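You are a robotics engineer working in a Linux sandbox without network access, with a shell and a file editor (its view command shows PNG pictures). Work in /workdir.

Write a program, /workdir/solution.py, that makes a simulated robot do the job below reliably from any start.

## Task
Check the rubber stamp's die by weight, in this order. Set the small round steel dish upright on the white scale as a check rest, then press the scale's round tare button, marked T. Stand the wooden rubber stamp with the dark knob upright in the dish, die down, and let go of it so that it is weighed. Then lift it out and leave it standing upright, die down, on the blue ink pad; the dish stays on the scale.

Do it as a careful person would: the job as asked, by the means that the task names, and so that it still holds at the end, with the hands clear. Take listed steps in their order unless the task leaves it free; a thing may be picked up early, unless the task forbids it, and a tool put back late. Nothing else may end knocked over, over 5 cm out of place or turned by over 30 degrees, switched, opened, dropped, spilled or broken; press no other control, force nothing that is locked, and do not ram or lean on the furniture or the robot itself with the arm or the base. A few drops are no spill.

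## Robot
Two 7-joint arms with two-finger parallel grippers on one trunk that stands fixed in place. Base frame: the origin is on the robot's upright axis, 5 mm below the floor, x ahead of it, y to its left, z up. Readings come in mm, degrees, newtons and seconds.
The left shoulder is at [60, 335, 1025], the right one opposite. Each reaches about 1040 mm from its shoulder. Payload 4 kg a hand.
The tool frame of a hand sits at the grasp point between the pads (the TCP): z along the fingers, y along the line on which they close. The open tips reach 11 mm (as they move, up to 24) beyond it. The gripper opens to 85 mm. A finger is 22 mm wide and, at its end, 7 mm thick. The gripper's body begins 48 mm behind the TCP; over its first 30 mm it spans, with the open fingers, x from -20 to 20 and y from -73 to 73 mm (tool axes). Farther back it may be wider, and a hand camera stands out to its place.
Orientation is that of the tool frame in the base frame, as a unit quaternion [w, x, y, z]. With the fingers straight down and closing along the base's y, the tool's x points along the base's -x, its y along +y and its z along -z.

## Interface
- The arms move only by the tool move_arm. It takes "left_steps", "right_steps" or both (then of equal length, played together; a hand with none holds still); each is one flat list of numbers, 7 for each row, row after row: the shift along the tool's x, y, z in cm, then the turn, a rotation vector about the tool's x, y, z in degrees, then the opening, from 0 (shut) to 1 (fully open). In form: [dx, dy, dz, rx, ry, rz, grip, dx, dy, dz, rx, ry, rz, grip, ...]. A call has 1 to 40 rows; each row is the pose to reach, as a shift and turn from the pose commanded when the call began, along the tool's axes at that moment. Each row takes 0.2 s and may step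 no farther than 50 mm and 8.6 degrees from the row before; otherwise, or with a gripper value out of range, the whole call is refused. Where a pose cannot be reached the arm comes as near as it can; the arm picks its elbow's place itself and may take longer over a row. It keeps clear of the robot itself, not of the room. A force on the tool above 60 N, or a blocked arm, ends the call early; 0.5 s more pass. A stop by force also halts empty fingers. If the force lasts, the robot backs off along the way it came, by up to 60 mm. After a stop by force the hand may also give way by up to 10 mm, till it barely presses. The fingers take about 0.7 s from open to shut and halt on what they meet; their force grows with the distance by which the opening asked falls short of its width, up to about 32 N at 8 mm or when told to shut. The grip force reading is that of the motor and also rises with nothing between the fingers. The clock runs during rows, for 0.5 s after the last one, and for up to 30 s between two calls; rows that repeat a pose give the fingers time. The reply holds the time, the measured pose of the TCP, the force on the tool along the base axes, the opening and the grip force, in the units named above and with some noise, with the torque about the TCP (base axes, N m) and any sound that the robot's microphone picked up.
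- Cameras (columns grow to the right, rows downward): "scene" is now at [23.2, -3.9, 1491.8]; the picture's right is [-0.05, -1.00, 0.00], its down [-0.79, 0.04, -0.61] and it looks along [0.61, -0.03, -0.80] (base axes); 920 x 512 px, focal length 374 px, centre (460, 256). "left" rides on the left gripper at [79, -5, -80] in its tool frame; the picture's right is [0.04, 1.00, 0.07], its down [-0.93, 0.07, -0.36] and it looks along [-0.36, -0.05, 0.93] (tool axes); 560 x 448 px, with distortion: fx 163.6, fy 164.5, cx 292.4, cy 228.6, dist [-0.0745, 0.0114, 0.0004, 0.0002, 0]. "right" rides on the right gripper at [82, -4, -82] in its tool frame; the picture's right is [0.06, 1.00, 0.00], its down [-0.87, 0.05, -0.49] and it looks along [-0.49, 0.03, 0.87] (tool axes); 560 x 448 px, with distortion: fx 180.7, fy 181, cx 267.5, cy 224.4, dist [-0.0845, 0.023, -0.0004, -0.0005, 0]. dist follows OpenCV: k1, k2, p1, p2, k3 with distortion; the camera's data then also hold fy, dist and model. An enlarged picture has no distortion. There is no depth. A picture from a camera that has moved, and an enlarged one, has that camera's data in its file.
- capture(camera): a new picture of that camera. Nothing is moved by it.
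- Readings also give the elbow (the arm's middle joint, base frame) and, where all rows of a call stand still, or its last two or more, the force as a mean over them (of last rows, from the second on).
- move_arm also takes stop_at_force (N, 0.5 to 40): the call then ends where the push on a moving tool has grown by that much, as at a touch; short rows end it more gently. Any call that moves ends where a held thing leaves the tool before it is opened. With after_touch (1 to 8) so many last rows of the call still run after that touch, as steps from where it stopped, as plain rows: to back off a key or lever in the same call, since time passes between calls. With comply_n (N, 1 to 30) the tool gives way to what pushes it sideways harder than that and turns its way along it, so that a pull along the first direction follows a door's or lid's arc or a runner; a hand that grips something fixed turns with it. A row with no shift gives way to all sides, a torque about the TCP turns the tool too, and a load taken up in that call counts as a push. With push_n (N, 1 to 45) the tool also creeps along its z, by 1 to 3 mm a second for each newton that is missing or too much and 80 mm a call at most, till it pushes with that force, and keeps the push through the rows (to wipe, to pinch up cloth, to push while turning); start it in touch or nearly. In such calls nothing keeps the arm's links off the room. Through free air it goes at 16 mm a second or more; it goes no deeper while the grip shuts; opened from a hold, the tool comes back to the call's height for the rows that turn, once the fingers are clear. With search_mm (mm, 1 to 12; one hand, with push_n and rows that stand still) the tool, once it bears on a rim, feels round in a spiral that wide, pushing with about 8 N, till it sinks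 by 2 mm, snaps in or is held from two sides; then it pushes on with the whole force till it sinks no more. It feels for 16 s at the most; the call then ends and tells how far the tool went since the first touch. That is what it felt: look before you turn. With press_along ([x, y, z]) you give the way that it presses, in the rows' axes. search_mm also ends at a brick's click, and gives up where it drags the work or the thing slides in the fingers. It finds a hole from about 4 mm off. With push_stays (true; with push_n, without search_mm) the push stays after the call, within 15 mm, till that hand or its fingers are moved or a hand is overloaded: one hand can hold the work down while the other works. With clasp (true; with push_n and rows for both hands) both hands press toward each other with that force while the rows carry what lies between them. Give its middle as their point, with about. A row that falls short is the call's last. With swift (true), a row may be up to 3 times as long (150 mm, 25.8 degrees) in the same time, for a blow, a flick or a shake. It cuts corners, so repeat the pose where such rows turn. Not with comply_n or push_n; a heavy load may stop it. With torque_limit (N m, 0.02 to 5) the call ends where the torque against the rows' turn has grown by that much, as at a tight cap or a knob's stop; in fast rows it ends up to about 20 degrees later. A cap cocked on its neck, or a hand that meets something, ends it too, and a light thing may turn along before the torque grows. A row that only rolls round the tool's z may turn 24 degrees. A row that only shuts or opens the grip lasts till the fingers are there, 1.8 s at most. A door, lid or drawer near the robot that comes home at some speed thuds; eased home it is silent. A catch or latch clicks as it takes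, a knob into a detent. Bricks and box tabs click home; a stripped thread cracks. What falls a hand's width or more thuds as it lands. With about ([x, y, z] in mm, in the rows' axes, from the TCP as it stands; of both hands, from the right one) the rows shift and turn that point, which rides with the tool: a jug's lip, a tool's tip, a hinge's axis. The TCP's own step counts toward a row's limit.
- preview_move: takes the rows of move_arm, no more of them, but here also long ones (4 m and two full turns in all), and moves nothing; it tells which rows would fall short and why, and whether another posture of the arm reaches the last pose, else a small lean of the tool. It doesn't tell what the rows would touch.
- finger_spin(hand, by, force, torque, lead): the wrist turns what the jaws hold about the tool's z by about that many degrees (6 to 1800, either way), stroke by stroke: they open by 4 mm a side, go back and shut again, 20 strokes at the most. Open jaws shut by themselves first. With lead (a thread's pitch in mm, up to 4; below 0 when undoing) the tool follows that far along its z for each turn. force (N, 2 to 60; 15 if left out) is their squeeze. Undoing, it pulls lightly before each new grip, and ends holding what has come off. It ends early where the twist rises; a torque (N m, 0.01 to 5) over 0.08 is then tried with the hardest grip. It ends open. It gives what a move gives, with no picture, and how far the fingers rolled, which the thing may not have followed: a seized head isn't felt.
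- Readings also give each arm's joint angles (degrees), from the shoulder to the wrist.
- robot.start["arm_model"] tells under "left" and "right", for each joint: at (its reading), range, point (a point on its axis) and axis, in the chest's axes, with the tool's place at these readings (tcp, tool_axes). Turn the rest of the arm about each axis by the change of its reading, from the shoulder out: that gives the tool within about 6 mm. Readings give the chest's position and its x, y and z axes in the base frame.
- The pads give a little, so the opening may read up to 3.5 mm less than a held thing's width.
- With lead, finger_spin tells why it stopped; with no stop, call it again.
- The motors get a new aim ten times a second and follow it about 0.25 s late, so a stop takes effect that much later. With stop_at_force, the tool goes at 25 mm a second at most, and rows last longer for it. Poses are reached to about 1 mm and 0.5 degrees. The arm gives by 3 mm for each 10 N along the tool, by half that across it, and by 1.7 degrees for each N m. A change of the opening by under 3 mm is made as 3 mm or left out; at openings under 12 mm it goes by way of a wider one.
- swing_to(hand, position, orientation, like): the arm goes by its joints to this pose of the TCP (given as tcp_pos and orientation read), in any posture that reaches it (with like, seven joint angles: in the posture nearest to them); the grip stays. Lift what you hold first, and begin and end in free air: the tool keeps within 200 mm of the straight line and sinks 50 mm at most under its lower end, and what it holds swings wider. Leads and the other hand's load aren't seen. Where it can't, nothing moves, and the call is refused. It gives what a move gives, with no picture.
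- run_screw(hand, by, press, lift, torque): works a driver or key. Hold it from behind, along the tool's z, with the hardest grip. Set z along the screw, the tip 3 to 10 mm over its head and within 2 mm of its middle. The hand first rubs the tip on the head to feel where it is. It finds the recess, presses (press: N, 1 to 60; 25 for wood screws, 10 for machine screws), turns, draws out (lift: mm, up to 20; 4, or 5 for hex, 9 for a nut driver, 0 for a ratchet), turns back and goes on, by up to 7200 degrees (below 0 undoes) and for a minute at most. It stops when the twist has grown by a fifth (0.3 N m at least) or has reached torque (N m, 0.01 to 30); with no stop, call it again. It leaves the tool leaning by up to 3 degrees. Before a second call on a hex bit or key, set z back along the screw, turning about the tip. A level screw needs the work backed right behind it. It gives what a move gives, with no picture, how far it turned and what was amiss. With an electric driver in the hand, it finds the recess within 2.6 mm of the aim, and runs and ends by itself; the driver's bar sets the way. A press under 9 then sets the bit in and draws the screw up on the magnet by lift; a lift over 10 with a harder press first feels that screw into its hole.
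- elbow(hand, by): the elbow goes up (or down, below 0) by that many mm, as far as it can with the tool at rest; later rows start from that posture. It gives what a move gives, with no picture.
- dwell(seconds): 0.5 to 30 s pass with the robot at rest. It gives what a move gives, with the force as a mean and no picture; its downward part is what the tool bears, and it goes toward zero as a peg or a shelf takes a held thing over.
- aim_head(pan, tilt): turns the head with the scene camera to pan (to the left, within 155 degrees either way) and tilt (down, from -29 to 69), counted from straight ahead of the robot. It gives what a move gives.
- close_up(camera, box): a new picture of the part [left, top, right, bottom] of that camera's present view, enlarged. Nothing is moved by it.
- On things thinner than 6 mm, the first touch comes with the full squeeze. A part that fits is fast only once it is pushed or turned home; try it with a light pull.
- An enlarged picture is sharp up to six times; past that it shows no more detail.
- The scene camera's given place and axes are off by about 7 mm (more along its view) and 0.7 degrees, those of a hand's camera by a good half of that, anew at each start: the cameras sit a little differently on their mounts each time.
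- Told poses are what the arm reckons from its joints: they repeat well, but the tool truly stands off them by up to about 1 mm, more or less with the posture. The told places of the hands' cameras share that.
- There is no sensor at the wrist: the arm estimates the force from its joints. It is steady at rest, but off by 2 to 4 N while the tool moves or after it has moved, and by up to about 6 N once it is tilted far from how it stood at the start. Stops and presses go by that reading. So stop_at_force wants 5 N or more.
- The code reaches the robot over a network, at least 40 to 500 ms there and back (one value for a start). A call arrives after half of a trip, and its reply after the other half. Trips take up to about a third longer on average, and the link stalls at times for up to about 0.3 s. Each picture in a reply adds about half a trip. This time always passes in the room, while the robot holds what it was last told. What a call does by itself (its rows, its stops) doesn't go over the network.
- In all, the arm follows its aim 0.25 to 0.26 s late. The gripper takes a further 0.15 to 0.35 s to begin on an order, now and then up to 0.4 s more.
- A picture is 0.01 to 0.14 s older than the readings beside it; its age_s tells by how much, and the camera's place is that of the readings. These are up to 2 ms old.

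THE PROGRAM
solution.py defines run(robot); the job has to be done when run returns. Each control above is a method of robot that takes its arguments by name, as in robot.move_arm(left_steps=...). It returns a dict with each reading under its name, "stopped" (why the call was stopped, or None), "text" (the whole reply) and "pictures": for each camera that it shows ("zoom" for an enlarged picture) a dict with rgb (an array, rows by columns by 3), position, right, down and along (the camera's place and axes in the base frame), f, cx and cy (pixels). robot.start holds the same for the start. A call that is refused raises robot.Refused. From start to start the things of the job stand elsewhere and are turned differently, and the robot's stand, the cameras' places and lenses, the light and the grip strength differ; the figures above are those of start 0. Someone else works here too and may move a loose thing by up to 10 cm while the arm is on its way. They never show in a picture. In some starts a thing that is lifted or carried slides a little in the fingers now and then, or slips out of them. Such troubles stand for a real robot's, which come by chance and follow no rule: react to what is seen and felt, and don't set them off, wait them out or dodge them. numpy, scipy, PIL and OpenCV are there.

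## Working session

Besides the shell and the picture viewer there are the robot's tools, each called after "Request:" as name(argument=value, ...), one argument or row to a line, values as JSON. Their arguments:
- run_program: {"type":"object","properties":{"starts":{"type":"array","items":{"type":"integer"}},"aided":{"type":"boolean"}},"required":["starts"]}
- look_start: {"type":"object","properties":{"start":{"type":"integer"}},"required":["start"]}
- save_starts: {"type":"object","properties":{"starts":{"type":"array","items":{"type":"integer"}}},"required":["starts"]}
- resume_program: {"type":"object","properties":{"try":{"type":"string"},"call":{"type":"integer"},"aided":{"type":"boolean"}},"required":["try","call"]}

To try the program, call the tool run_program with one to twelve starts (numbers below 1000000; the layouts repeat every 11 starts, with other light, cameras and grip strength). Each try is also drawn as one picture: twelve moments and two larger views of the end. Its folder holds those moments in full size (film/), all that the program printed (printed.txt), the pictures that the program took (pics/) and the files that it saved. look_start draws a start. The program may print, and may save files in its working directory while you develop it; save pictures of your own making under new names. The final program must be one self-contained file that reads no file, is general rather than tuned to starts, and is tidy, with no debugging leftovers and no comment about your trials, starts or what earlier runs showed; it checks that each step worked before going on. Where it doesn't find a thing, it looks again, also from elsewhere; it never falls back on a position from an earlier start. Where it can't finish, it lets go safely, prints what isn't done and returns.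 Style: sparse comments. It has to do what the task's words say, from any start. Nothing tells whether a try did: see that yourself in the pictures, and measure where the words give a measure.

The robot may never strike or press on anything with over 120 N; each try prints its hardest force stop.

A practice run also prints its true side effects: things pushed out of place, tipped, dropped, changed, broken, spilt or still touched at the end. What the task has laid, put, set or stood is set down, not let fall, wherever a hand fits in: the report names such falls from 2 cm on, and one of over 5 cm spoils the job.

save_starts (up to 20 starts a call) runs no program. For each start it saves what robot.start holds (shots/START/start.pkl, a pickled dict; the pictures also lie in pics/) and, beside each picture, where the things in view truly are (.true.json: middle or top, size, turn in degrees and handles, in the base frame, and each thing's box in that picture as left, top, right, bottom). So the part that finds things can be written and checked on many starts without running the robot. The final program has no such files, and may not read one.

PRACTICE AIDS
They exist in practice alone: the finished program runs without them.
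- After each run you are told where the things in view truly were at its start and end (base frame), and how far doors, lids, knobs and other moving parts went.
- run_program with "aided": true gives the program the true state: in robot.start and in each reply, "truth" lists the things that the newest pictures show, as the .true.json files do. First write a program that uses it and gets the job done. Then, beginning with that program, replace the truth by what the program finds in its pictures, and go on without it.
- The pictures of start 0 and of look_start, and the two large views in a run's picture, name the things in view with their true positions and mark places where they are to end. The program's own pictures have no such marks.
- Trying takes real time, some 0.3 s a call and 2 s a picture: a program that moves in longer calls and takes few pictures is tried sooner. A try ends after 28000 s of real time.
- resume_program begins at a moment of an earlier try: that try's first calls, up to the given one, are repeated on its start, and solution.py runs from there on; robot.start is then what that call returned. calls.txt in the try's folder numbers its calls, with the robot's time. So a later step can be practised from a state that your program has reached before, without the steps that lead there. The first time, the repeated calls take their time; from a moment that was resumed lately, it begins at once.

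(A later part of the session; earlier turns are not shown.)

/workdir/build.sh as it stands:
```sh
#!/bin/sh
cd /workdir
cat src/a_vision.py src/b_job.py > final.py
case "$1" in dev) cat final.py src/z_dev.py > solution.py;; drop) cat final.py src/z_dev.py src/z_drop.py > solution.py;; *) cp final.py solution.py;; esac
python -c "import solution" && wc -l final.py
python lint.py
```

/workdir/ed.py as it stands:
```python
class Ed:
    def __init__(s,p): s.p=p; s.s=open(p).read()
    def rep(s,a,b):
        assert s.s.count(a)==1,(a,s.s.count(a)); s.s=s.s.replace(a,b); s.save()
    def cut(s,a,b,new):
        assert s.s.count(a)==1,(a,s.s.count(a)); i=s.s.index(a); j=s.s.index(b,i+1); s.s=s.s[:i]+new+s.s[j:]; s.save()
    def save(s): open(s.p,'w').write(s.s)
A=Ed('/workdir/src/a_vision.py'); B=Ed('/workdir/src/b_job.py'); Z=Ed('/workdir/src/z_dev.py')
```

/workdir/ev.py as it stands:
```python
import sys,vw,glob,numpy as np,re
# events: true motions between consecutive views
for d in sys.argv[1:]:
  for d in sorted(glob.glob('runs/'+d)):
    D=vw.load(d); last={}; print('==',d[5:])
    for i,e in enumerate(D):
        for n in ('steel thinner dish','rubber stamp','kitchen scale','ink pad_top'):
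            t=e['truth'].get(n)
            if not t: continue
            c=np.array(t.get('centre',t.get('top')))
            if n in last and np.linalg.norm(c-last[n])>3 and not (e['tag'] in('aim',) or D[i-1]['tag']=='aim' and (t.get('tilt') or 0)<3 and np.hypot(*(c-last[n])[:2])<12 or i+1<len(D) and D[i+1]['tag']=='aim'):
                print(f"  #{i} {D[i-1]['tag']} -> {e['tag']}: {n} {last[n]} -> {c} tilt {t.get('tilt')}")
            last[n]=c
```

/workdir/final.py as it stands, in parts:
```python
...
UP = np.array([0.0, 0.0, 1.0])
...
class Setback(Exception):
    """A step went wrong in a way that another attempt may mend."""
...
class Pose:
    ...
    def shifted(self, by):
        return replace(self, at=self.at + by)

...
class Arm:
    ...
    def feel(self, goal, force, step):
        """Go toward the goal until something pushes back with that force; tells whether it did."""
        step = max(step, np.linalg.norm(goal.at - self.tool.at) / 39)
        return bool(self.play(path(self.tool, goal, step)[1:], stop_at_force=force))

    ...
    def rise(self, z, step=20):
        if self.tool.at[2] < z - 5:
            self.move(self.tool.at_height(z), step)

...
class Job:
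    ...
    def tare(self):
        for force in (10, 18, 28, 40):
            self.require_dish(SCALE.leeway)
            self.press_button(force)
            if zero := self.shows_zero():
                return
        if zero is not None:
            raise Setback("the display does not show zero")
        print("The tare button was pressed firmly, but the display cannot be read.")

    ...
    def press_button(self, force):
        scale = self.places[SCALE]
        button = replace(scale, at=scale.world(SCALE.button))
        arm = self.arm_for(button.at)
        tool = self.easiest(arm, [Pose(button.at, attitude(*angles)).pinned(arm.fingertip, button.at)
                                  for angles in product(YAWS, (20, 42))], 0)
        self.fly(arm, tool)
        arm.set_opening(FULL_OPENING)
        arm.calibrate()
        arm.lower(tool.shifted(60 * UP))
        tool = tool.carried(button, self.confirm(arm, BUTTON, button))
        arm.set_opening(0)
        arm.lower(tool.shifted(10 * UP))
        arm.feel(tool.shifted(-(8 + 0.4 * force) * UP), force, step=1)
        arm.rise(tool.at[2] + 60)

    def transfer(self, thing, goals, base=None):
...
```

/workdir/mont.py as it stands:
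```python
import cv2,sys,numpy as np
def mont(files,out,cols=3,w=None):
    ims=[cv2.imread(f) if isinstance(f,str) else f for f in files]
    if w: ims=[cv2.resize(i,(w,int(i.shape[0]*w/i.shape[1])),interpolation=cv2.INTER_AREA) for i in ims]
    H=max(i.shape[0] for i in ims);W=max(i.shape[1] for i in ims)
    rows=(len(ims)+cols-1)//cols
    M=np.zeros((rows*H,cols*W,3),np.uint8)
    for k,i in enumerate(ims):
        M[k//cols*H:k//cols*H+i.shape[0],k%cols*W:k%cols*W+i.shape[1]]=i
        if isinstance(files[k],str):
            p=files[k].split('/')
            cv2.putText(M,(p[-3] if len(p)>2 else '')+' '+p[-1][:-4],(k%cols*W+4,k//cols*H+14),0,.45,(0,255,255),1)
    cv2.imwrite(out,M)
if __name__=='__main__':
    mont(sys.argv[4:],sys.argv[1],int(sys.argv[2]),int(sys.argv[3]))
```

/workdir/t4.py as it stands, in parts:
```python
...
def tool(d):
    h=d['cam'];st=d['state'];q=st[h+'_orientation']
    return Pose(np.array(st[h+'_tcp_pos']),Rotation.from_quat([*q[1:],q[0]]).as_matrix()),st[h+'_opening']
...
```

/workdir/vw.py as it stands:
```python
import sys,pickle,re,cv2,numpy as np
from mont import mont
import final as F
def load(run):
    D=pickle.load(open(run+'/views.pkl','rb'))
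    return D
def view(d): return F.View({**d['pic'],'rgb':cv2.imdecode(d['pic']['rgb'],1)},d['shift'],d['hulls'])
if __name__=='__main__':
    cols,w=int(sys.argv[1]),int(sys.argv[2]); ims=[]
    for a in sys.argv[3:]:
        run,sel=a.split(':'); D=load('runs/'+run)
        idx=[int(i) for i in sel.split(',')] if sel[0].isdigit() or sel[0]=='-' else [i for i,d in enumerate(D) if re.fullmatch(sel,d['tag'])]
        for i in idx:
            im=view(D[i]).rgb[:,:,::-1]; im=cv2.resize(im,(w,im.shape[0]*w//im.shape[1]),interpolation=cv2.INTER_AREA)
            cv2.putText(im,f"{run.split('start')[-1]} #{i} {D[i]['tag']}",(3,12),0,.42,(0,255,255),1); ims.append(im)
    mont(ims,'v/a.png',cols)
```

Request:
run_program(
  starts=[96,97,98,99,100,101,102,103,104,105,106,107],
  aided=true,
)

```text
start 96: the program ran to its end; ended at 330 s after 209 calls; force stops 0; side effects: none; picture: runs/015_start96/film.png
truly, at the start (base frame, mm): steel thinner dish middle [627.0, -378.0, 779.0], turned 77.0 degrees; kitchen scale middle [665.0, -16.0, 768.0], turned -85.0 degrees; kitchen scale tare button middle [584.0, -78.0, 778.0], slid to -0.0 (shut 0.0, open 2.0); rubber stamp middle [733.0, 264.0, 798.0], turned 120.0 degrees; ink pad top [615.0, 398.0, 773.0], turned -103.0 degrees; ink pad middle [650.0, 390.0, 767.0], turned -103.0 degrees
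truly, at the end (base frame, mm): steel thinner dish middle [673.0, -17.0, 797.0], turned 111.0 degrees; kitchen scale middle [665.0, -16.0, 768.0], turned -85.0 degrees; kitchen scale tare button middle [584.0, -78.0, 778.0], slid to -0.0 (shut 0.0, open 2.0); rubber stamp middle [614.0, 399.0, 812.0], turned 77.0 degrees; ink pad top [615.0, 398.0, 773.0], turned -103.0 degrees; ink pad middle [650.0, 390.0, 767.0], turned -103.0 degrees
truly, parts that move: kitchen scale tare button slides from 0 (shut) to 2 (open) mm: -0 at the start, -0 to 1.9 on the way, -0 at the end; left bench drawer slides from 0 (shut) to 320 (open) mm: 0 at the start, 0 to 0 on the way, 0 at the end
Done.

start 97: the program ran to its end; ended at 342 s after 203 calls; force stops 0; side effects: none; picture: runs/015_start97/film.png
truly, at the start (base frame, mm): steel thinner dish middle [696.0, -451.0, 778.0], turned 139.0 degrees; kitchen scale middle [654.0, -106.0, 767.0], turned -93.0 degrees; kitchen scale tare button middle [565.0, -156.0, 777.0], slid to -0.0 (shut 0.0, open 2.0); rubber stamp middle [677.0, 78.0, 797.0], turned 136.0 degrees; ink pad top [611.0, 255.0, 772.0], turned 9.0 degrees; ink pad middle [605.0, 291.0, 766.0], turned 9.0 degrees
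truly, at the end (base frame, mm): steel thinner dish middle [664.0, -107.0, 796.0], turned 162.0 degrees; kitchen scale middle [654.0, -106.0, 767.0], turned -93.0 degrees; kitchen scale tare button middle [565.0, -156.0, 777.0], slid to -0.0 (shut 0.0, open 2.0); rubber stamp middle [610.0, 255.0, 811.0], turned -171.0 degrees; ink pad top [611.0, 255.0, 772.0], turned 9.0 degrees; ink pad middle [605.0, 291.0, 766.0], turned 9.0 degrees
truly, parts that move: kitchen scale tare button slides from 0 (shut) to 2 (open) mm: -0 at the start, -0 to 1.2 on the way, -0 at the end; left bench drawer slides from 0 (shut) to 320 (open) mm: 0 at the start, 0 to 0 on the way, 0 at the end
Done.

start 98: the program ran to its end; ended at 526 s after 280 calls; force stops 0; side effects: none; picture: runs/015_start98/film.png
truly, at the start (base frame, mm): steel thinner dish middle [697.0, -225.0, 776.0], turned -170.0 degrees; kitchen scale middle [681.0, -25.0, 765.0], turned -25.0 degrees; kitchen scale tare button middle [695.0, -126.0, 775.0], slid to -0.0 (shut 0.0, open 2.0); rubber stamp middle [727.0, 234.0, 795.0], turned -112.0 degrees; ink pad top [614.0, 465.0, 770.0], turned 176.0 degrees; ink pad middle [611.0, 430.0, 764.0], turned 176.0 degrees
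truly, at the end (base frame, mm): steel thinner dish middle [679.0, -31.0, 794.0], turned -145.0 degrees; kitchen scale middle [681.0, -25.0, 765.0], turned -25.0 degrees; kitchen scale tare button middle [695.0, -126.0, 775.0], slid to -0.0 (shut 0.0, open 2.0); rubber stamp middle [613.0, 466.0, 809.0], turned 176.0 degrees; ink pad top [614.0, 465.0, 770.0], turned 176.0 degrees; ink pad middle [611.0, 430.0, 764.0], turned 176.0 degrees
truly, parts that move: kitchen scale tare button slides from 0 (shut) to 2 (open) mm: -0 at the start, -0 to 1.2 on the way, -0 at the end; left bench drawer slides from 0 (shut) to 320 (open) mm: 0 at the start, 0 to 0 on the way, 0 at the end
Setback: the dish is sliding out of the fingers
Setback: the stamp slipped out of the fingers
Setback: the stamp slipped out of the fingers
Done.

start 99: the program ran to its end; ended at 401 s after 220 calls; force stops 0; side effects: none; picture: runs/015_start99/film.png
truly, at the start (base frame, mm): steel thinner dish middle [647.0, -511.0, 775.0], turned -57.0 degrees; kitchen scale middle [661.0, -125.0, 764.0], turned -90.0 degrees; kitchen scale tare button middle [575.0, -180.0, 774.0], slid to -0.0 (shut 0.0, open 2.0); rubber stamp middle [574.0, 107.0, 794.0], turned 100.0 degrees; ink pad top [676.0, 427.0, 769.0], turned 87.0 degrees; checked cloth middle [823.0, -191.0, 758.0], its own corners [[790.0, -59.0, 758.0], [769.0, -326.0, 758.0], [745.0, -297.0, 759.0], [813.0, -46.0, 759.0]], 50% lying open; rubber band middle [707.0, -665.0, 757.0]
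truly, at the end (base frame, mm): steel thinner dish middle [670.0, -125.0, 793.0], turned -14.0 degrees; kitchen scale middle [661.0, -125.0, 764.0], turned -90.0 degrees; kitchen scale tare button middle [575.0, -180.0, 774.0], slid to -0.0 (shut 0.0, open 2.0); rubber stamp middle [675.0, 425.0, 808.0], turned 87.0 degrees; ink pad top [677.0, 427.0, 769.0], turned 87.0 degrees; ink pad middle [641.0, 429.0, 763.0], turned 87.0 degrees
truly, parts that move: kitchen scale tare button slides from 0 (shut) to 2 (open) mm: -0 at the start, -0 to 1.8 on the way, -0 at the end; left bench drawer slides from 0 (shut) to 320 (open) mm: 0 at the start, 0 to 0 on the way, 0 at the end
Done.

start 100: the program ran to its end; ended at 424 s after 213 calls; force stops 0; side effects: none; picture: runs/015_start100/film.png
truly, at the start (base frame, mm): steel thinner dish middle [742.0, -509.0, 777.0], turned -11.0 degrees; kitchen scale middle [638.0, -187.0, 766.0], turned 76.0 degrees; kitchen scale tare button middle [735.0, -155.0, 776.0], slid to -0.0 (shut 0.0, open 2.0); rubber stamp middle [686.0, -25.0, 796.0], turned 15.0 degrees; ink pad top [635.0, 206.0, 771.0], turned -123.0 degrees; cardboard disc middle [582.0, -894.0, 758.0], turned -109.0 degrees; wooden ink paddle middle [508.0, -1064.0, 872.0], turned -97.0 degrees; ink pad middle [665.0, 187.0, 765.0], turned -123.0 degrees; paddle tin middle [479.0, -1061.0, 812.0], turned -97.0 degrees; rubber band middle [652.0, -837.0, 759.0]; rubber band middle [661.0, -848.0, 758.0]
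truly, at the end (base frame, mm): steel thinner dish middle [631.0, -187.0, 795.0], turned 25.0 degrees; kitchen scale middle [638.0, -187.0, 766.0], turned 76.0 degrees; kitchen scale tare button middle [735.0, -155.0, 776.0], slid to -0.0 (shut 0.0, open 2.0); rubber stamp middle [634.0, 205.0, 810.0], turned 57.0 degrees; ink pad top [635.0, 206.0, 771.0], turned -123.0 degrees; ink pad middle [665.0, 187.0, 765.0], turned -123.0 degrees
truly, parts that move: kitchen scale tare button slides from 0 (shut) to 2 (open) mm: -0 at the start, -0 to 1.8 on the way, -0 at the end; left bench drawer slides from 0 (shut) to 320 (open) mm: 0 at the start, 0 to 0 on the way, 0 at the end; press lamp switch turns from -12 (shut) to 12 (open) degrees: -12 at the start, -12 to -12 on the way, -12 at the end
Done.

start 101: the program ran to its end; ended at 394 s after 239 calls; force stops 0; side effects: none; picture: runs/015_start101/film.png
truly, at the start (base frame, mm): steel thinner dish middle [788.0, -289.0, 762.0], turned 119.0 degrees; kitchen scale middle [692.0, -49.0, 750.0], turned -90.0 degrees; kitchen scale tare button middle [605.0, -104.0, 761.0], slid to -0.0 (shut 0.0, open 2.0); rubber stamp middle [676.0, 266.0, 780.0], turned 46.0 degrees; ink pad top [749.0, 600.0, 755.0], turned 84.0 degrees
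truly, at the end (base frame, mm): steel thinner dish middle [700.0, -49.0, 780.0], turned 138.0 degrees; kitchen scale middle [692.0, -49.0, 750.0], turned -90.0 degrees; kitchen scale tare button middle [605.0, -104.0, 761.0], slid to -0.0 (shut 0.0, open 2.0); rubber stamp middle [748.0, 598.0, 795.0], turned 82.0 degrees; ink pad top [749.0, 600.0, 756.0], turned 84.0 degrees
truly, parts that move: kitchen scale tare button slides from 0 (shut) to 2 (open) mm: -0 at the start, -0 to 2 on the way, -0 at the end; left bench drawer slides from 0 (shut) to 320 (open) mm: 0 at the start, 0 to 0 on the way, 0 at the end
Setback: the dish slipped out of the fingers
Done.

start 102: the program ran to its end; ended at 387 s after 248 calls; force stops 0; side effects: none; picture: runs/015_start102/film.png
truly, at the start (base frame, mm): steel thinner dish middle [805.0, -356.0, 778.0], turned -37.0 degrees; kitchen scale middle [655.0, -26.0, 767.0], turned 27.0 degrees; kitchen scale tare button middle [742.0, -78.0, 777.0], slid to -0.0 (shut 0.0, open 2.0); rubber stamp middle [608.0, 406.0, 797.0], turned -137.0 degrees; ink pad top [674.0, 568.0, 772.0], turned 76.0 degrees; ink pad middle [639.0, 577.0, 766.0], turned 76.0 degrees
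truly, at the end (base frame, mm): steel thinner dish middle [655.0, -21.0, 796.0], turned -4.0 degrees; kitchen scale middle [655.0, -26.0, 767.0], turned 27.0 degrees; kitchen scale tare button middle [742.0, -78.0, 777.0], slid to -0.0 (shut 0.0, open 2.0); rubber stamp middle [674.0, 568.0, 811.0], turned -105.0 degrees; ink pad top [674.0, 568.0, 772.0], turned 76.0 degrees
truly, parts that move: kitchen scale tare button slides from 0 (shut) to 2 (open) mm: -0 at the start, -0 to 0.1 on the way, -0 at the end; left bench drawer slides from 0 (shut) to 320 (open) mm: 0 at the start, 0 to 0 on the way, 0 at the end
Setback: the stamp slipped out of the fingers
Done.

start 103: the program ran to its end; ended at 341 s after 207 calls; force stops 0; side effects: none; picture: runs/015_start103/film.png
truly, at the start (base frame, mm): steel thinner dish middle [822.0, -362.0, 777.0], turned 0.0 degrees; kitchen scale middle [708.0, -26.0, 766.0], turned 159.0 degrees; kitchen scale tare button middle [688.0, 74.0, 776.0], slid to -0.0 (shut 0.0, open 2.0); rubber stamp middle [641.0, 209.0, 796.0], turned 25.0 degrees; ink pad top [602.0, 269.0, 771.0], turned 21.0 degrees; ink pad middle [589.0, 303.0, 765.0], turned 21.0 degrees; wooden ink paddle middle [704.0, -935.0, 872.0], turned -83.0 degrees
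truly, at the end (base frame, mm): steel thinner dish middle [706.0, -33.0, 795.0], turned 10.0 degrees; kitchen scale middle [708.0, -26.0, 766.0], turned 159.0 degrees; kitchen scale tare button middle [688.0, 74.0, 776.0], slid to -0.0 (shut 0.0, open 2.0); rubber stamp middle [601.0, 271.0, 810.0], turned 21.0 degrees; ink pad top [602.0, 269.0, 771.0], turned 21.0 degrees; ink pad middle [589.0, 303.0, 765.0], turned 21.0 degrees
truly, parts that move: kitchen scale tare button slides from 0 (shut) to 2 (open) mm: -0 at the start, -0 to 1.1 on the way, -0 at the end; left bench drawer slides from 0 (shut) to 320 (open) mm: 0 at the start, 0 to 0 on the way, 0 at the end
Done.

start 104: the program ran to its end; ended at 370 s after 213 calls; force stops 0; side effects: none; picture: runs/015_start104/film.png
truly, at the start (base frame, mm): steel thinner dish middle [720.0, -408.0, 768.0], turned 27.0 degrees; kitchen scale middle [794.0, -10.0, 757.0], turned -66.0 degrees; kitchen scale tare button middle [738.0, -94.0, 767.0], slid to -0.0 (shut 0.0, open 2.0); rubber stamp middle [631.0, 233.0, 786.0], turned -122.0 degrees; ink pad top [651.0, 435.0, 761.0], turned 125.0 degrees; ink pad middle [622.0, 414.0, 756.0], turned 125.0 degrees
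truly, at the end (base frame, mm): steel thinner dish middle [802.0, -9.0, 786.0], turned 91.0 degrees; kitchen scale middle [795.0, -10.0, 757.0], turned -66.0 degrees; kitchen scale tare button middle [738.0, -94.0, 767.0], slid to -0.0 (shut 0.0, open 2.0); rubber stamp middle [651.0, 435.0, 801.0], turned -52.0 degrees; ink pad top [651.0, 435.0, 762.0], turned 125.0 degrees; ink pad middle [622.0, 414.0, 756.0], turned 125.0 degrees
truly, parts that move: kitchen scale tare button slides from 0 (shut) to 2 (open) mm: -0 at the start, -0 to 0.7 on the way, -0 at the end; left bench drawer slides from 0 (shut) to 320 (open) mm: 0 at the start, 0 to 0 on the way, 0 at the end
Done.

start 105: the program ran to its end; ended at 387 s after 211 calls; force stops 0; side effects: none; picture: runs/015_start105/film.png
truly, at the start (base frame, mm): steel thinner dish middle [760.0, -346.0, 766.0], turned 7.0 degrees; kitchen scale middle [776.0, 24.0, 756.0], turned -154.0 degrees; kitchen scale tare button middle [689.0, 77.0, 765.0], slid to -0.0 (shut 0.0, open 2.0); rubber stamp middle [749.0, 305.0, 785.0], turned -132.0 degrees; ink pad top [668.0, 354.0, 760.0], turned 65.0 degrees; ink pad middle [635.0, 369.0, 754.0], turned 65.0 degrees
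truly, at the end (base frame, mm): steel thinner dish middle [782.0, 16.0, 785.0], turned 70.0 degrees; kitchen scale middle [776.0, 24.0, 756.0], turned -154.0 degrees; kitchen scale tare button middle [689.0, 77.0, 765.0], slid to -0.0 (shut 0.0, open 2.0); rubber stamp middle [667.0, 354.0, 799.0], turned -115.0 degrees; ink pad top [668.0, 354.0, 760.0], turned 65.0 degrees; ink pad middle [636.0, 369.0, 754.0], turned 65.0 degrees
truly, parts that move: kitchen scale tare button slides from 0 (shut) to 2 (open) mm: -0 at the start, -0 to 1.7 on the way, -0 at the end; left bench drawer slides from 0 (shut) to 320 (open) mm: 0 at the start, 0 to 0 on the way, 0 at the end
Done.

start 106: the program ran to its end; ended at 335 s after 210 calls; force stops 0; side effects: none; picture: runs/015_start106/film.png
truly, at the start (base frame, mm): steel thinner dish middle [703.0, -302.0, 761.0], turned -20.0 degrees; kitchen scale middle [671.0, -62.0, 750.0], turned -6.0 degrees; kitchen scale tare button middle [716.0, -154.0, 760.0], slid to -0.0 (shut 0.0, open 2.0); rubber stamp middle [661.0, 163.0, 780.0], turned 78.0 degrees; ink pad top [741.0, 371.0, 755.0], turned 120.0 degrees
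truly, at the end (base frame, mm): steel thinner dish middle [672.0, -54.0, 779.0], turned -2.0 degrees; kitchen scale middle [671.0, -62.0, 750.0], turned -6.0 degrees; kitchen scale tare button middle [716.0, -154.0, 760.0], slid to -0.0 (shut 0.0, open 2.0); rubber stamp middle [740.0, 373.0, 794.0], turned 121.0 degrees; ink pad top [741.0, 371.0, 755.0], turned 120.0 degrees
truly, parts that move: kitchen scale tare button slides from 0 (shut) to 2 (open) mm: -0 at the start, -0 to 2 on the way, -0 at the end; left bench drawer slides from 0 (shut) to 320 (open) mm: 0 at the start, 0 to 0 on the way, 0 at the end
Done.

start 107: the program ran to its end; ended at 390 s after 210 calls; force stops 0; side effects: none; picture: runs/015_start107/film.png
truly, at the start (base frame, mm): steel thinner dish middle [628.0, -378.0, 779.0], turned 77.0 degrees; kitchen scale middle [665.0, -16.0, 768.0], turned -85.0 degrees; kitchen scale tare button middle [584.0, -78.0, 778.0], slid to -0.0 (shut 0.0, open 2.0); rubber stamp middle [733.0, 264.0, 798.0], turned 120.0 degrees; ink pad top [615.0, 398.0, 773.0], turned -103.0 degrees
truly, at the end (base frame, mm): steel thinner dish middle [674.0, -17.0, 797.0], turned 112.0 degrees; kitchen scale middle [665.0, -16.0, 768.0], turned -85.0 degrees; kitchen scale tare button middle [584.0, -78.0, 778.0], slid to -0.0 (shut 0.0, open 2.0); rubber stamp middle [612.0, 397.0, 812.0], turned 77.0 degrees; ink pad top [615.0, 398.0, 773.0], turned -103.0 degrees; ink pad middle [650.0, 390.0, 767.0], turned -103.0 degrees
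truly, parts that move: kitchen scale tare button slides from 0 (shut) to 2 (open) mm: -0 at the start, -0 to 0.9 on the way, -0 at the end; left bench drawer slides from 0 (shut) to 320 (open) mm: 0 at the start, 0 to 0 on the way, 0 at the end
Done.
```

```bash
cd /workdir && grep -h ZERO runs/015_start102/log.txt; for r in runs/015_*; do echo $r $(grep ZERO $r/log.txt | awk '{print $4}'); done; python ev.py '015_start98' '015_start101' '015_start102'; python vw.py 4 330 015_start102:shows_zero 015_start104:shows_zero 015_start98:shows_zero
```

```text
 133.1   ZERO #33 True
 172.1   ZERO #49 True
 256.7   ZERO #65 False
runs/015_start100 True True False
runs/015_start101 True True False
runs/015_start102 True True False
runs/015_start103 True True False
runs/015_start104 True True False
runs/015_start105 True True False
runs/015_start106 True True False
runs/015_start107 True True False
runs/015_start96 True True False
runs/015_start97 True True False
runs/015_start98 True True False
runs/015_start99 True True False
== 015_start98
  #18 confirm dish -> inspect scale: steel thinner dish [ 697. -225.  776.] -> [690. -88. 795.] tilt 2
  #84 confirm stamp -> inspect ink pad: rubber stamp [680. -30. 817.] -> [656. 173. 795.] tilt 0
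  #93 confirm stamp -> inspect ink pad: rubber stamp [656. 173. 795.] -> [641. 303. 795.] tilt 0
== 015_start101
  #18 confirm dish -> inspect scale: steel thinner dish [ 788. -289.  762.] -> [ 780. -270.  762.] tilt 0
== 015_start102
  #75 confirm stamp -> inspect ink pad: rubber stamp [653. -21. 819.] -> [666. 278. 797.] tilt 0
```

View /workdir/v/a.png

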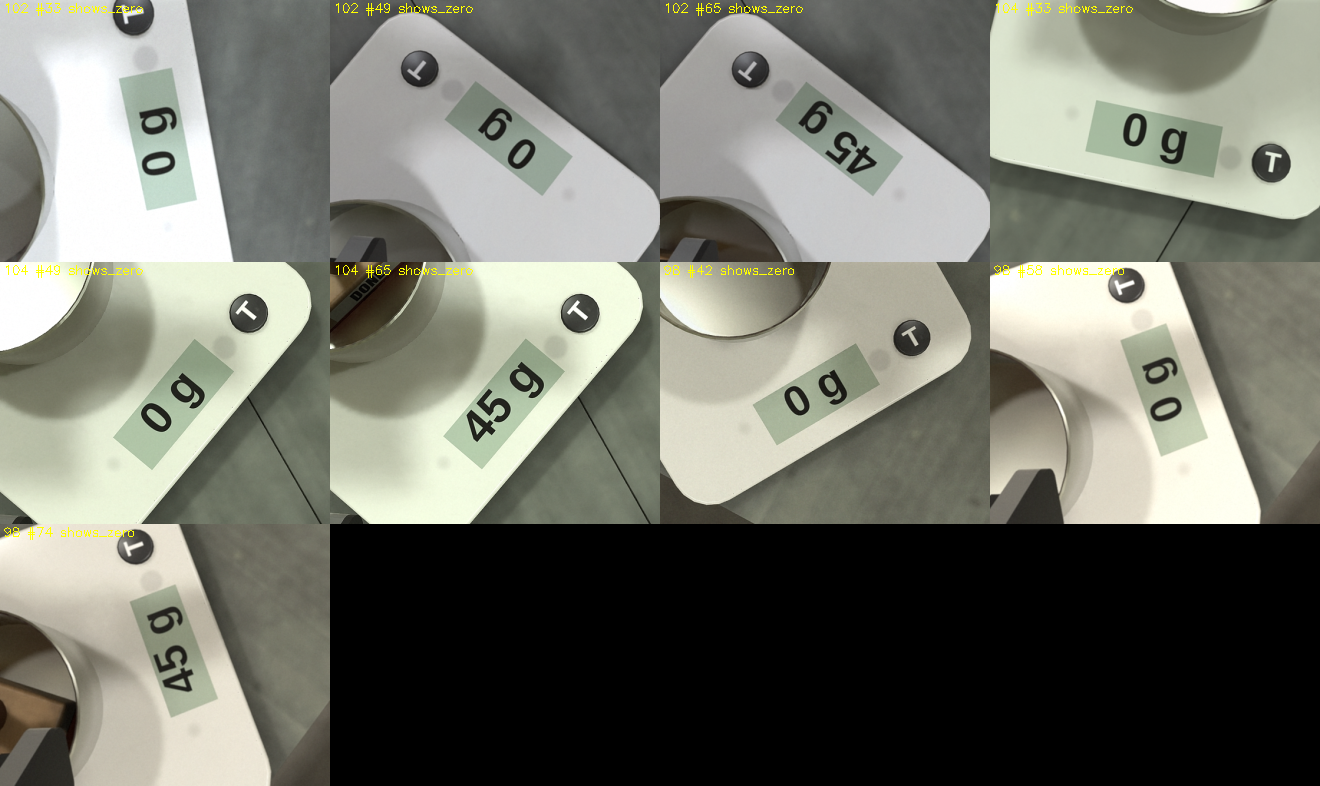

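```bash
cd /workdir && cat > e41.py <<'EOF'
from ed import *
B.rep('''            self.press_button(force)
''','''            felt = self.press_button(force)
''')
B.rep('''        if zero is not None:
            raise Setback("the display does not show zero")''','''        if zero is False or not felt:
            raise Setback("the display does not show zero")''')
B.rep('''        arm.feel(tool.shifted(-(8 + 0.4 * force) * UP), force, step=1)
        arm.rise(tool.at[2] + 60)
''','''        felt = arm.feel(tool.shifted(-(8 + 0.4 * force) * UP), force, step=1)
        arm.rise(tool.at[2] + 60)
        return felt
''')
EOF
python e41.py && ./build.sh && cmp final.py solution.py && grep -nE "truth|open\(|pickle|_log|TEST" solution.py; grep -n "#" solution.py; md5sum solution.py
```

```text
1111 final.py
NAME varied 326
NAME votes 458
NAME drawbacks 941
NAME votes 454
NAME varied 324
NAME trouble 770
29:# Geometry
155:# Seeing
457:        # The rim of a tipped dish shows as an oval in the top view.
504:    # Ways it can come to rest, standing, lying or propped up, with the knob's height in each.
563:    # Each edge as two ends and a normal, given outward of the pad and beyond the tip.
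582:# Moving
627:        # A wrist that straightens out may flip the whole arm, so it is best kept bent.
677:        # The force reading is noisy, so a touch counts only once a firmer push gets no farther.
723:# The job
740:        self.lane = [-350, 350]  # Values of y that are known to be free of walls.
773:    # Steps
851:    # Finding things
921:    # Choosing poses
991:    # Acting
1062:            # Draw the block away from the wall, where it could wedge and lift the dish.
7cb3f1b970720749ce8395459e033dc2  solution.py
```

Request:
run_program(
  starts=[2001,2002,2003,2004,2005,2006,2007,2008,2009,2010,2011,2012],
)

```text
start 2001: the program ran to its end; ended at 317 s after 207 calls; force stops 0; side effects: none; picture: runs/016_start2001/film.png
truly, at the start (base frame, mm): steel thinner dish middle [697.0, -225.0, 776.0], turned -170.0 degrees; kitchen scale middle [681.0, -25.0, 765.0], turned -25.0 degrees; kitchen scale tare button middle [695.0, -126.0, 775.0], slid to -0.0 (shut 0.0, open 2.0); rubber stamp middle [727.0, 234.0, 795.0], turned -112.0 degrees; ink pad top [614.0, 465.0, 770.0], turned 176.0 degrees; ink pad middle [611.0, 430.0, 764.0], turned 176.0 degrees
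truly, at the end (base frame, mm): steel thinner dish middle [685.0, -20.0, 794.0], turned -149.0 degrees; kitchen scale middle [681.0, -25.0, 765.0], turned -25.0 degrees; kitchen scale tare button middle [695.0, -126.0, 775.0], slid to -0.0 (shut 0.0, open 2.0); rubber stamp middle [612.0, 465.0, 809.0], turned 177.0 degrees; ink pad top [614.0, 465.0, 770.0], turned 176.0 degrees; ink pad middle [611.0, 430.0, 764.0], turned 176.0 degrees
truly, parts that move: kitchen scale tare button slides from 0 (shut) to 2 (open) mm: -0 at the start, -0 to 2 on the way, -0 at the end; left bench drawer slides from 0 (shut) to 320 (open) mm: 0 at the start, 0 to 0 on the way, 0 at the end
Done.

start 2002: the program ran to its end; ended at 365 s after 219 calls; force stops 0; side effects: none; picture: runs/016_start2002/film.png
truly, at the start (base frame, mm): steel thinner dish middle [647.0, -511.0, 775.0], turned -57.0 degrees; kitchen scale middle [661.0, -125.0, 764.0], turned -90.0 degrees; kitchen scale tare button middle [575.0, -180.0, 774.0], slid to -0.0 (shut 0.0, open 2.0); rubber stamp middle [574.0, 107.0, 794.0], turned 100.0 degrees; ink pad top [676.0, 427.0, 769.0], turned 87.0 degrees; checked cloth middle [823.0, -191.0, 758.0], its own corners [[790.0, -59.0, 758.0], [769.0, -326.0, 758.0], [745.0, -297.0, 759.0], [813.0, -46.0, 759.0]], 50% lying open
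truly, at the end (base frame, mm): steel thinner dish middle [671.0, -127.0, 793.0], turned -14.0 degrees; kitchen scale middle [661.0, -125.0, 764.0], turned -90.0 degrees; kitchen scale tare button middle [575.0, -180.0, 774.0], slid to -0.0 (shut 0.0, open 2.0); rubber stamp middle [676.0, 426.0, 808.0], turned 87.0 degrees; ink pad top [677.0, 427.0, 769.0], turned 87.0 degrees; ink pad middle [641.0, 429.0, 763.0], turned 87.0 degrees
truly, parts that move: kitchen scale tare button slides from 0 (shut) to 2 (open) mm: -0 at the start, -0 to 1.7 on the way, -0 at the end; left bench drawer slides from 0 (shut) to 320 (open) mm: 0 at the start, 0 to 0 on the way, 0 at the end
Done.

start 2003: the program ran to its end; ended at 328 s after 211 calls; force stops 0; side effects: none; picture: runs/016_start2003/film.png
truly, at the start (base frame, mm): steel thinner dish middle [742.0, -509.0, 777.0], turned -11.0 degrees; kitchen scale middle [638.0, -187.0, 766.0], turned 76.0 degrees; rubber stamp middle [686.0, -25.0, 796.0], turned 15.0 degrees; ink pad top [635.0, 206.0, 771.0], turned -123.0 degrees; cardboard disc middle [582.0, -894.0, 758.0], turned -109.0 degrees; wooden ink paddle middle [508.0, -1064.0, 872.0], turned -97.0 degrees; ink pad middle [665.0, 187.0, 765.0], turned -123.0 degrees; paddle tin middle [479.0, -1061.0, 812.0], turned -97.0 degrees; rubber band middle [652.0, -837.0, 759.0]
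truly, at the end (base frame, mm): steel thinner dish middle [632.0, -186.0, 795.0], turned 22.0 degrees; kitchen scale middle [638.0, -187.0, 766.0], turned 76.0 degrees; rubber stamp middle [634.0, 206.0, 810.0], turned 57.0 degrees; ink pad top [635.0, 206.0, 771.0], turned -123.0 degrees; ink pad middle [665.0, 187.0, 765.0], turned -123.0 degrees
truly, parts that move: kitchen scale tare button slides from 0 (shut) to 2 (open) mm: -0 at the start, -0 to 2 on the way, -0 at the end; left bench drawer slides from 0 (shut) to 320 (open) mm: 0 at the start, 0 to 0 on the way, 0 at the end
Done.

start 2004: the program ran to its end; ended at 428 s after 258 calls; force stops 0; side effects: none; picture: runs/016_start2004/film.png
truly, at the start (base frame, mm): steel thinner dish middle [789.0, -289.0, 762.0], turned 119.0 degrees; kitchen scale middle [692.0, -49.0, 750.0], turned -90.0 degrees; kitchen scale tare button middle [605.0, -103.0, 761.0], slid to -0.0 (shut 0.0, open 2.0); rubber stamp middle [676.0, 266.0, 780.0], turned 46.0 degrees; ink pad top [749.0, 600.0, 755.0], turned 84.0 degrees; wooden ink paddle middle [719.0, -869.0, 857.0], turned -86.0 degrees; paddle tin middle [690.0, -871.0, 796.0], turned -86.0 degrees
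truly, at the end (base frame, mm): steel thinner dish middle [701.0, -49.0, 780.0], turned 136.0 degrees; kitchen scale middle [692.0, -49.0, 750.0], turned -90.0 degrees; kitchen scale tare button middle [605.0, -103.0, 761.0], slid to -0.0 (shut 0.0, open 2.0); rubber stamp middle [748.0, 600.0, 795.0], turned 84.0 degrees; ink pad top [749.0, 600.0, 756.0], turned 84.0 degrees
truly, parts that move: kitchen scale tare button slides from 0 (shut) to 2 (open) mm: -0 at the start, -0 to 1.2 on the way, -0 at the end; left bench drawer slides from 0 (shut) to 320 (open) mm: 0 at the start, 0 to 0 on the way, 0 at the end
Setback: the stamp slipped out of the fingers
Done.

start 2005: the program ran to its end; ended at 378 s after 218 calls; force stops 0; side effects: none; picture: runs/016_start2005/film.png
truly, at the start (base frame, mm): steel thinner dish middle [805.0, -356.0, 778.0], turned -37.0 degrees; kitchen scale middle [655.0, -26.0, 767.0], turned 27.0 degrees; kitchen scale tare button middle [742.0, -78.0, 777.0], slid to -0.0 (shut 0.0, open 2.0); rubber stamp middle [608.0, 406.0, 797.0], turned -137.0 degrees; ink pad top [674.0, 569.0, 772.0], turned 76.0 degrees
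truly, at the end (base frame, mm): steel thinner dish middle [652.0, -21.0, 796.0], turned -3.0 degrees; kitchen scale middle [655.0, -26.0, 767.0], turned 27.0 degrees; kitchen scale tare button middle [742.0, -78.0, 777.0], slid to -0.0 (shut 0.0, open 2.0); rubber stamp middle [674.0, 567.0, 811.0], turned -104.0 degrees; ink pad top [674.0, 569.0, 772.0], turned 76.0 degrees
truly, parts that move: kitchen scale tare button slides from 0 (shut) to 2 (open) mm: -0 at the start, -0 to 2 on the way, -0 at the end; left bench drawer slides from 0 (shut) to 320 (open) mm: 0 at the start, 0 to 0 on the way, 0 at the end
Done.

start 2006: the program ran to its end; ended at 326 s after 208 calls; force stops 0; side effects: none; picture: runs/016_start2006/film.png
truly, at the start (base frame, mm): steel thinner dish middle [821.0, -362.0, 777.0], turned 0.0 degrees; kitchen scale middle [708.0, -26.0, 766.0], turned 159.0 degrees; kitchen scale tare button middle [688.0, 74.0, 776.0], slid to -0.0 (shut 0.0, open 2.0); rubber stamp middle [641.0, 209.0, 796.0], turned 25.0 degrees; ink pad top [602.0, 269.0, 771.0], turned 21.0 degrees; ink pad middle [589.0, 303.0, 765.0], turned 21.0 degrees
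truly, at the end (base frame, mm): steel thinner dish middle [707.0, -34.0, 795.0], turned 10.0 degrees; kitchen scale middle [708.0, -26.0, 766.0], turned 159.0 degrees; kitchen scale tare button middle [688.0, 74.0, 776.0], slid to -0.0 (shut 0.0, open 2.0); rubber stamp middle [602.0, 271.0, 810.0], turned 21.0 degrees; ink pad top [602.0, 269.0, 771.0], turned 21.0 degrees; ink pad middle [589.0, 303.0, 765.0], turned 21.0 degrees
truly, parts that move: kitchen scale tare button slides from 0 (shut) to 2 (open) mm: -0 at the start, -0 to 0.4 on the way, -0 at the end; left bench drawer slides from 0 (shut) to 320 (open) mm: 0 at the start, 0 to 0 on the way, 0 at the end
Done.

start 2007: the program ran to its end; ended at 526 s after 307 calls; force stops 0; side effects: none; picture: runs/016_start2007/film.png
truly, at the start (base frame, mm): steel thinner dish middle [720.0, -408.0, 768.0], turned 27.0 degrees; kitchen scale middle [794.0, -10.0, 757.0], turned -66.0 degrees; kitchen scale tare button middle [738.0, -94.0, 767.0], slid to -0.0 (shut 0.0, open 2.0); rubber stamp middle [631.0, 233.0, 786.0], turned -122.0 degrees; ink pad top [651.0, 435.0, 761.0], turned 125.0 degrees; ink pad middle [622.0, 414.0, 756.0], turned 125.0 degrees; wooden ink paddle middle [704.0, -881.0, 863.0], turned -87.0 degrees; paddle tin middle [676.0, -882.0, 802.0], turned -87.0 degrees; cardboard disc middle [738.0, -704.0, 749.0], turned 34.0 degrees
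truly, at the end (base frame, mm): steel thinner dish middle [803.0, -6.0, 786.0], turned 88.0 degrees; kitchen scale middle [794.0, -10.0, 757.0], turned -66.0 degrees; kitchen scale tare button middle [738.0, -94.0, 767.0], slid to -0.0 (shut 0.0, open 2.0); rubber stamp middle [648.0, 437.0, 801.0], turned -54.0 degrees; ink pad top [651.0, 435.0, 762.0], turned 125.0 degrees; ink pad middle [622.0, 414.0, 756.0], turned 125.0 degrees
truly, parts that move: kitchen scale tare button slides from 0 (shut) to 2 (open) mm: -0 at the start, -0 to 1.8 on the way, -0 at the end; left bench drawer slides from 0 (shut) to 320 (open) mm: 0 at the start, 0 to 0 on the way, 0 at the end
Setback: the stamp does not stand properly on the dish
Done.

start 2008: the program ran to its end; ended at 423 s after 210 calls; force stops 0; side effects: none; picture: runs/016_start2008/film.png
truly, at the start (base frame, mm): steel thinner dish middle [760.0, -346.0, 766.0], turned 7.0 degrees; kitchen scale middle [776.0, 24.0, 756.0], turned -154.0 degrees; kitchen scale tare button middle [689.0, 77.0, 765.0], slid to -0.0 (shut 0.0, open 2.0); rubber stamp middle [749.0, 305.0, 785.0], turned -132.0 degrees; ink pad top [668.0, 354.0, 760.0], turned 65.0 degrees; ink pad middle [635.0, 369.0, 754.0], turned 65.0 degrees; wooden ink paddle middle [668.0, -895.0, 861.0], turned -88.0 degrees; paddle tin middle [640.0, -896.0, 801.0], turned -88.0 degrees; cardboard disc middle [766.0, -724.0, 748.0], turned -88.0 degrees; rubber band middle [775.0, -647.0, 748.0]; rubber band middle [786.0, -657.0, 748.0]; rubber band middle [796.0, -654.0, 747.0]
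truly, at the end (base frame, mm): steel thinner dish middle [781.0, 13.0, 785.0], turned 71.0 degrees; kitchen scale middle [776.0, 24.0, 756.0], turned -154.0 degrees; rubber stamp middle [667.0, 353.0, 799.0], turned -115.0 degrees; ink pad top [668.0, 354.0, 760.0], turned 65.0 degrees; ink pad middle [635.0, 369.0, 754.0], turned 65.0 degrees
truly, parts that move: kitchen scale tare button slides from 0 (shut) to 2 (open) mm: -0 at the start, -0 to 0.9 on the way, -0 at the end; left bench drawer slides from 0 (shut) to 320 (open) mm: 0 at the start, 0 to 0 on the way, 0 at the end
Done.

start 2009: the program ran to its end; ended at 324 s after 209 calls; force stops 0; side effects: none; picture: runs/016_start2009/film.png
truly, at the start (base frame, mm): steel thinner dish middle [703.0, -302.0, 761.0], turned -20.0 degrees; kitchen scale middle [671.0, -62.0, 750.0], turned -6.0 degrees; kitchen scale tare button middle [716.0, -154.0, 760.0], slid to -0.0 (shut 0.0, open 2.0); rubber stamp middle [661.0, 163.0, 780.0], turned 78.0 degrees; ink pad top [741.0, 371.0, 755.0], turned 120.0 degrees; ink pad middle [710.0, 353.0, 749.0], turned 120.0 degrees
truly, at the end (base frame, mm): steel thinner dish middle [672.0, -54.0, 779.0], turned -3.0 degrees; kitchen scale middle [671.0, -62.0, 750.0], turned -6.0 degrees; kitchen scale tare button middle [716.0, -154.0, 760.0], slid to -0.0 (shut 0.0, open 2.0); rubber stamp middle [741.0, 370.0, 794.0], turned 120.0 degrees; ink pad top [742.0, 371.0, 755.0], turned 120.0 degrees
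truly, parts that move: kitchen scale tare button slides from 0 (shut) to 2 (open) mm: -0 at the start, -0 to 0.6 on the way, -0 at the end; left bench drawer slides from 0 (shut) to 320 (open) mm: 0 at the start, 0 to 0 on the way, 0 at the end
Done.

start 2010: the program ran to its end; ended at 373 s after 210 calls; force stops 0; side effects: none; picture: runs/016_start2010/film.png
truly, at the start (base frame, mm): steel thinner dish middle [628.0, -378.0, 779.0], turned 77.0 degrees; kitchen scale middle [665.0, -16.0, 768.0], turned -85.0 degrees; kitchen scale tare button middle [584.0, -78.0, 778.0], slid to -0.0 (shut 0.0, open 2.0); rubber stamp middle [733.0, 264.0, 798.0], turned 120.0 degrees; ink pad top [615.0, 398.0, 773.0], turned -103.0 degrees
truly, at the end (base frame, mm): steel thinner dish middle [674.0, -17.0, 797.0], turned 110.0 degrees; kitchen scale middle [665.0, -16.0, 768.0], turned -85.0 degrees; kitchen scale tare button middle [584.0, -78.0, 778.0], slid to -0.0 (shut 0.0, open 2.0); rubber stamp middle [614.0, 397.0, 812.0], turned 77.0 degrees; ink pad top [615.0, 398.0, 773.0], turned -103.0 degrees; ink pad middle [650.0, 390.0, 767.0], turned -103.0 degrees
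truly, parts that move: kitchen scale tare button slides from 0 (shut) to 2 (open) mm: -0 at the start, -0 to 0.1 on the way, -0 at the end; left bench drawer slides from 0 (shut) to 320 (open) mm: 0 at the start, 0 to 0 on the way, 0 at the end
Done.

start 2011: the program ran to its end; ended at 397 s after 207 calls; force stops 0; side effects: none; picture: runs/016_start2011/film.png
truly, at the start (base frame, mm): steel thinner dish middle [696.0, -451.0, 778.0], turned 139.0 degrees; kitchen scale middle [654.0, -106.0, 767.0], turned -93.0 degrees; kitchen scale tare button middle [565.0, -156.0, 777.0], slid to -0.0 (shut 0.0, open 2.0); rubber stamp middle [677.0, 78.0, 797.0], turned 136.0 degrees; ink pad top [611.0, 255.0, 772.0], turned 9.0 degrees; ink pad middle [605.0, 291.0, 766.0], turned 9.0 degrees; wooden ink paddle middle [622.0, -969.0, 873.0], turned -89.0 degrees; cardboard disc middle [660.0, -795.0, 760.0], turned -104.0 degrees; paddle tin middle [594.0, -970.0, 813.0], turned -89.0 degrees; left bench drawer middle [687.0, 80.0, 604.0], slid to 0.0 (shut 0.0, open 320.0)
truly, at the end (base frame, mm): steel thinner dish middle [664.0, -106.0, 796.0], turned 161.0 degrees; kitchen scale middle [654.0, -106.0, 767.0], turned -93.0 degrees; kitchen scale tare button middle [565.0, -156.0, 777.0], slid to -0.0 (shut 0.0, open 2.0); rubber stamp middle [609.0, 254.0, 811.0], turned -170.0 degrees; ink pad top [611.0, 255.0, 772.0], turned 9.0 degrees; ink pad middle [605.0, 291.0, 766.0], turned 9.0 degrees
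truly, parts that move: kitchen scale tare button slides from 0 (shut) to 2 (open) mm: -0 at the start, -0 to 1.6 on the way, -0 at the end; left bench drawer slides from 0 (shut) to 320 (open) mm: 0 at the start, 0 to 0 on the way, 0 at the end
Done.

start 2012: the program ran to its end; ended at 354 s after 225 calls; force stops 0; side effects: none; picture: runs/016_start2012/film.png
truly, at the start (base frame, mm): steel thinner dish middle [697.0, -225.0, 776.0], turned -170.0 degrees; kitchen scale middle [681.0, -25.0, 765.0], turned -25.0 degrees; kitchen scale tare button middle [695.0, -126.0, 775.0], slid to -0.0 (shut 0.0, open 2.0); rubber stamp middle [727.0, 234.0, 795.0], turned -112.0 degrees; ink pad top [614.0, 465.0, 770.0], turned 176.0 degrees; ink pad middle [611.0, 430.0, 764.0], turned 176.0 degrees
truly, at the end (base frame, mm): steel thinner dish middle [685.0, -17.0, 794.0], turned -151.0 degrees; kitchen scale middle [681.0, -25.0, 765.0], turned -25.0 degrees; kitchen scale tare button middle [695.0, -126.0, 775.0], slid to -0.0 (shut 0.0, open 2.0); rubber stamp middle [612.0, 466.0, 809.0], turned 175.0 degrees; ink pad top [614.0, 465.0, 770.0], turned 176.0 degrees; ink pad middle [611.0, 430.0, 764.0], turned 176.0 degrees
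truly, parts that move: kitchen scale tare button slides from 0 (shut) to 2 (open) mm: -0 at the start, -0 to 1 on the way, -0 at the end; left bench drawer slides from 0 (shut) to 320 (open) mm: 0 at the start, 0 to 0 on the way, 0 at the end
Setback: the dish is no longer where it was
Done.
```

```bash
cd /workdir && ls runs/016_start2007 && ls runs/016_start2007/pics | wc -l && ls runs/016_start2007/pics | head -8 && ls runs/016_start2007/pics | tail -4 && cut -c1-110 runs/016_start2007/calls.txt | grep -n -B3 -A8 dwell; cat mont.py
```

```text
calls.txt
film
film.png
pics
printed.txt
solution.py
248
000_left.json
000_left.png
000_right.json
000_right.png
000_scene.json
000_scene.png
006_scene.json
006_scene.png
348_zoom.json
348_zoom.png
349_zoom.json
349_zoom.png
239-239 418.4 s move_arm
240-240 418.6 s close_up
241-241 420.5 s close_up
242:242 426.3 s dwell
243-243 427.8 s move_arm
244-244 428.0 s close_up
245-245 431.5 s swing_to
246-246 435.1 s move_arm
247-247 435.3 s close_up
248-248 435.6 s close_up
249-249 437.3 s move_arm
250-250 437.5 s close_up
import cv2,sys,numpy as np
def mont(files,out,cols=3,w=None):
    ims=[cv2.imread(f) if isinstance(f,str) else f for f in files]
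    if w: ims=[cv2.resize(i,(w,int(i.shape[0]*w/i.shape[1])),interpolation=cv2.INTER_AREA) for i in ims]
    H=max(i.shape[0] for i in ims);W=max(i.shape[1] for i in ims)
    rows=(len(ims)+cols-1)//cols
    M=np.zeros((rows*H,cols*W,3),np.uint8)
    for k,i in enumerate(ims):
        M[k//cols*H:k//cols*H+i.shape[0],k%cols*W:k%cols*W+i.shape[1]]=i
        if isinstance(files[k],str):
            p=files[k].split('/')
            cv2.putText(M,(p[-3] if len(p)>2 else '')+' '+p[-1][:-4],(k%cols*W+4,k//cols*H+14),0,.45,(0,255,255),1)
    cv2.imwrite(out,M)
if __name__=='__main__':
    mont(sys.argv[4:],sys.argv[1],int(sys.argv[2]),int(sys.argv[3]))
```

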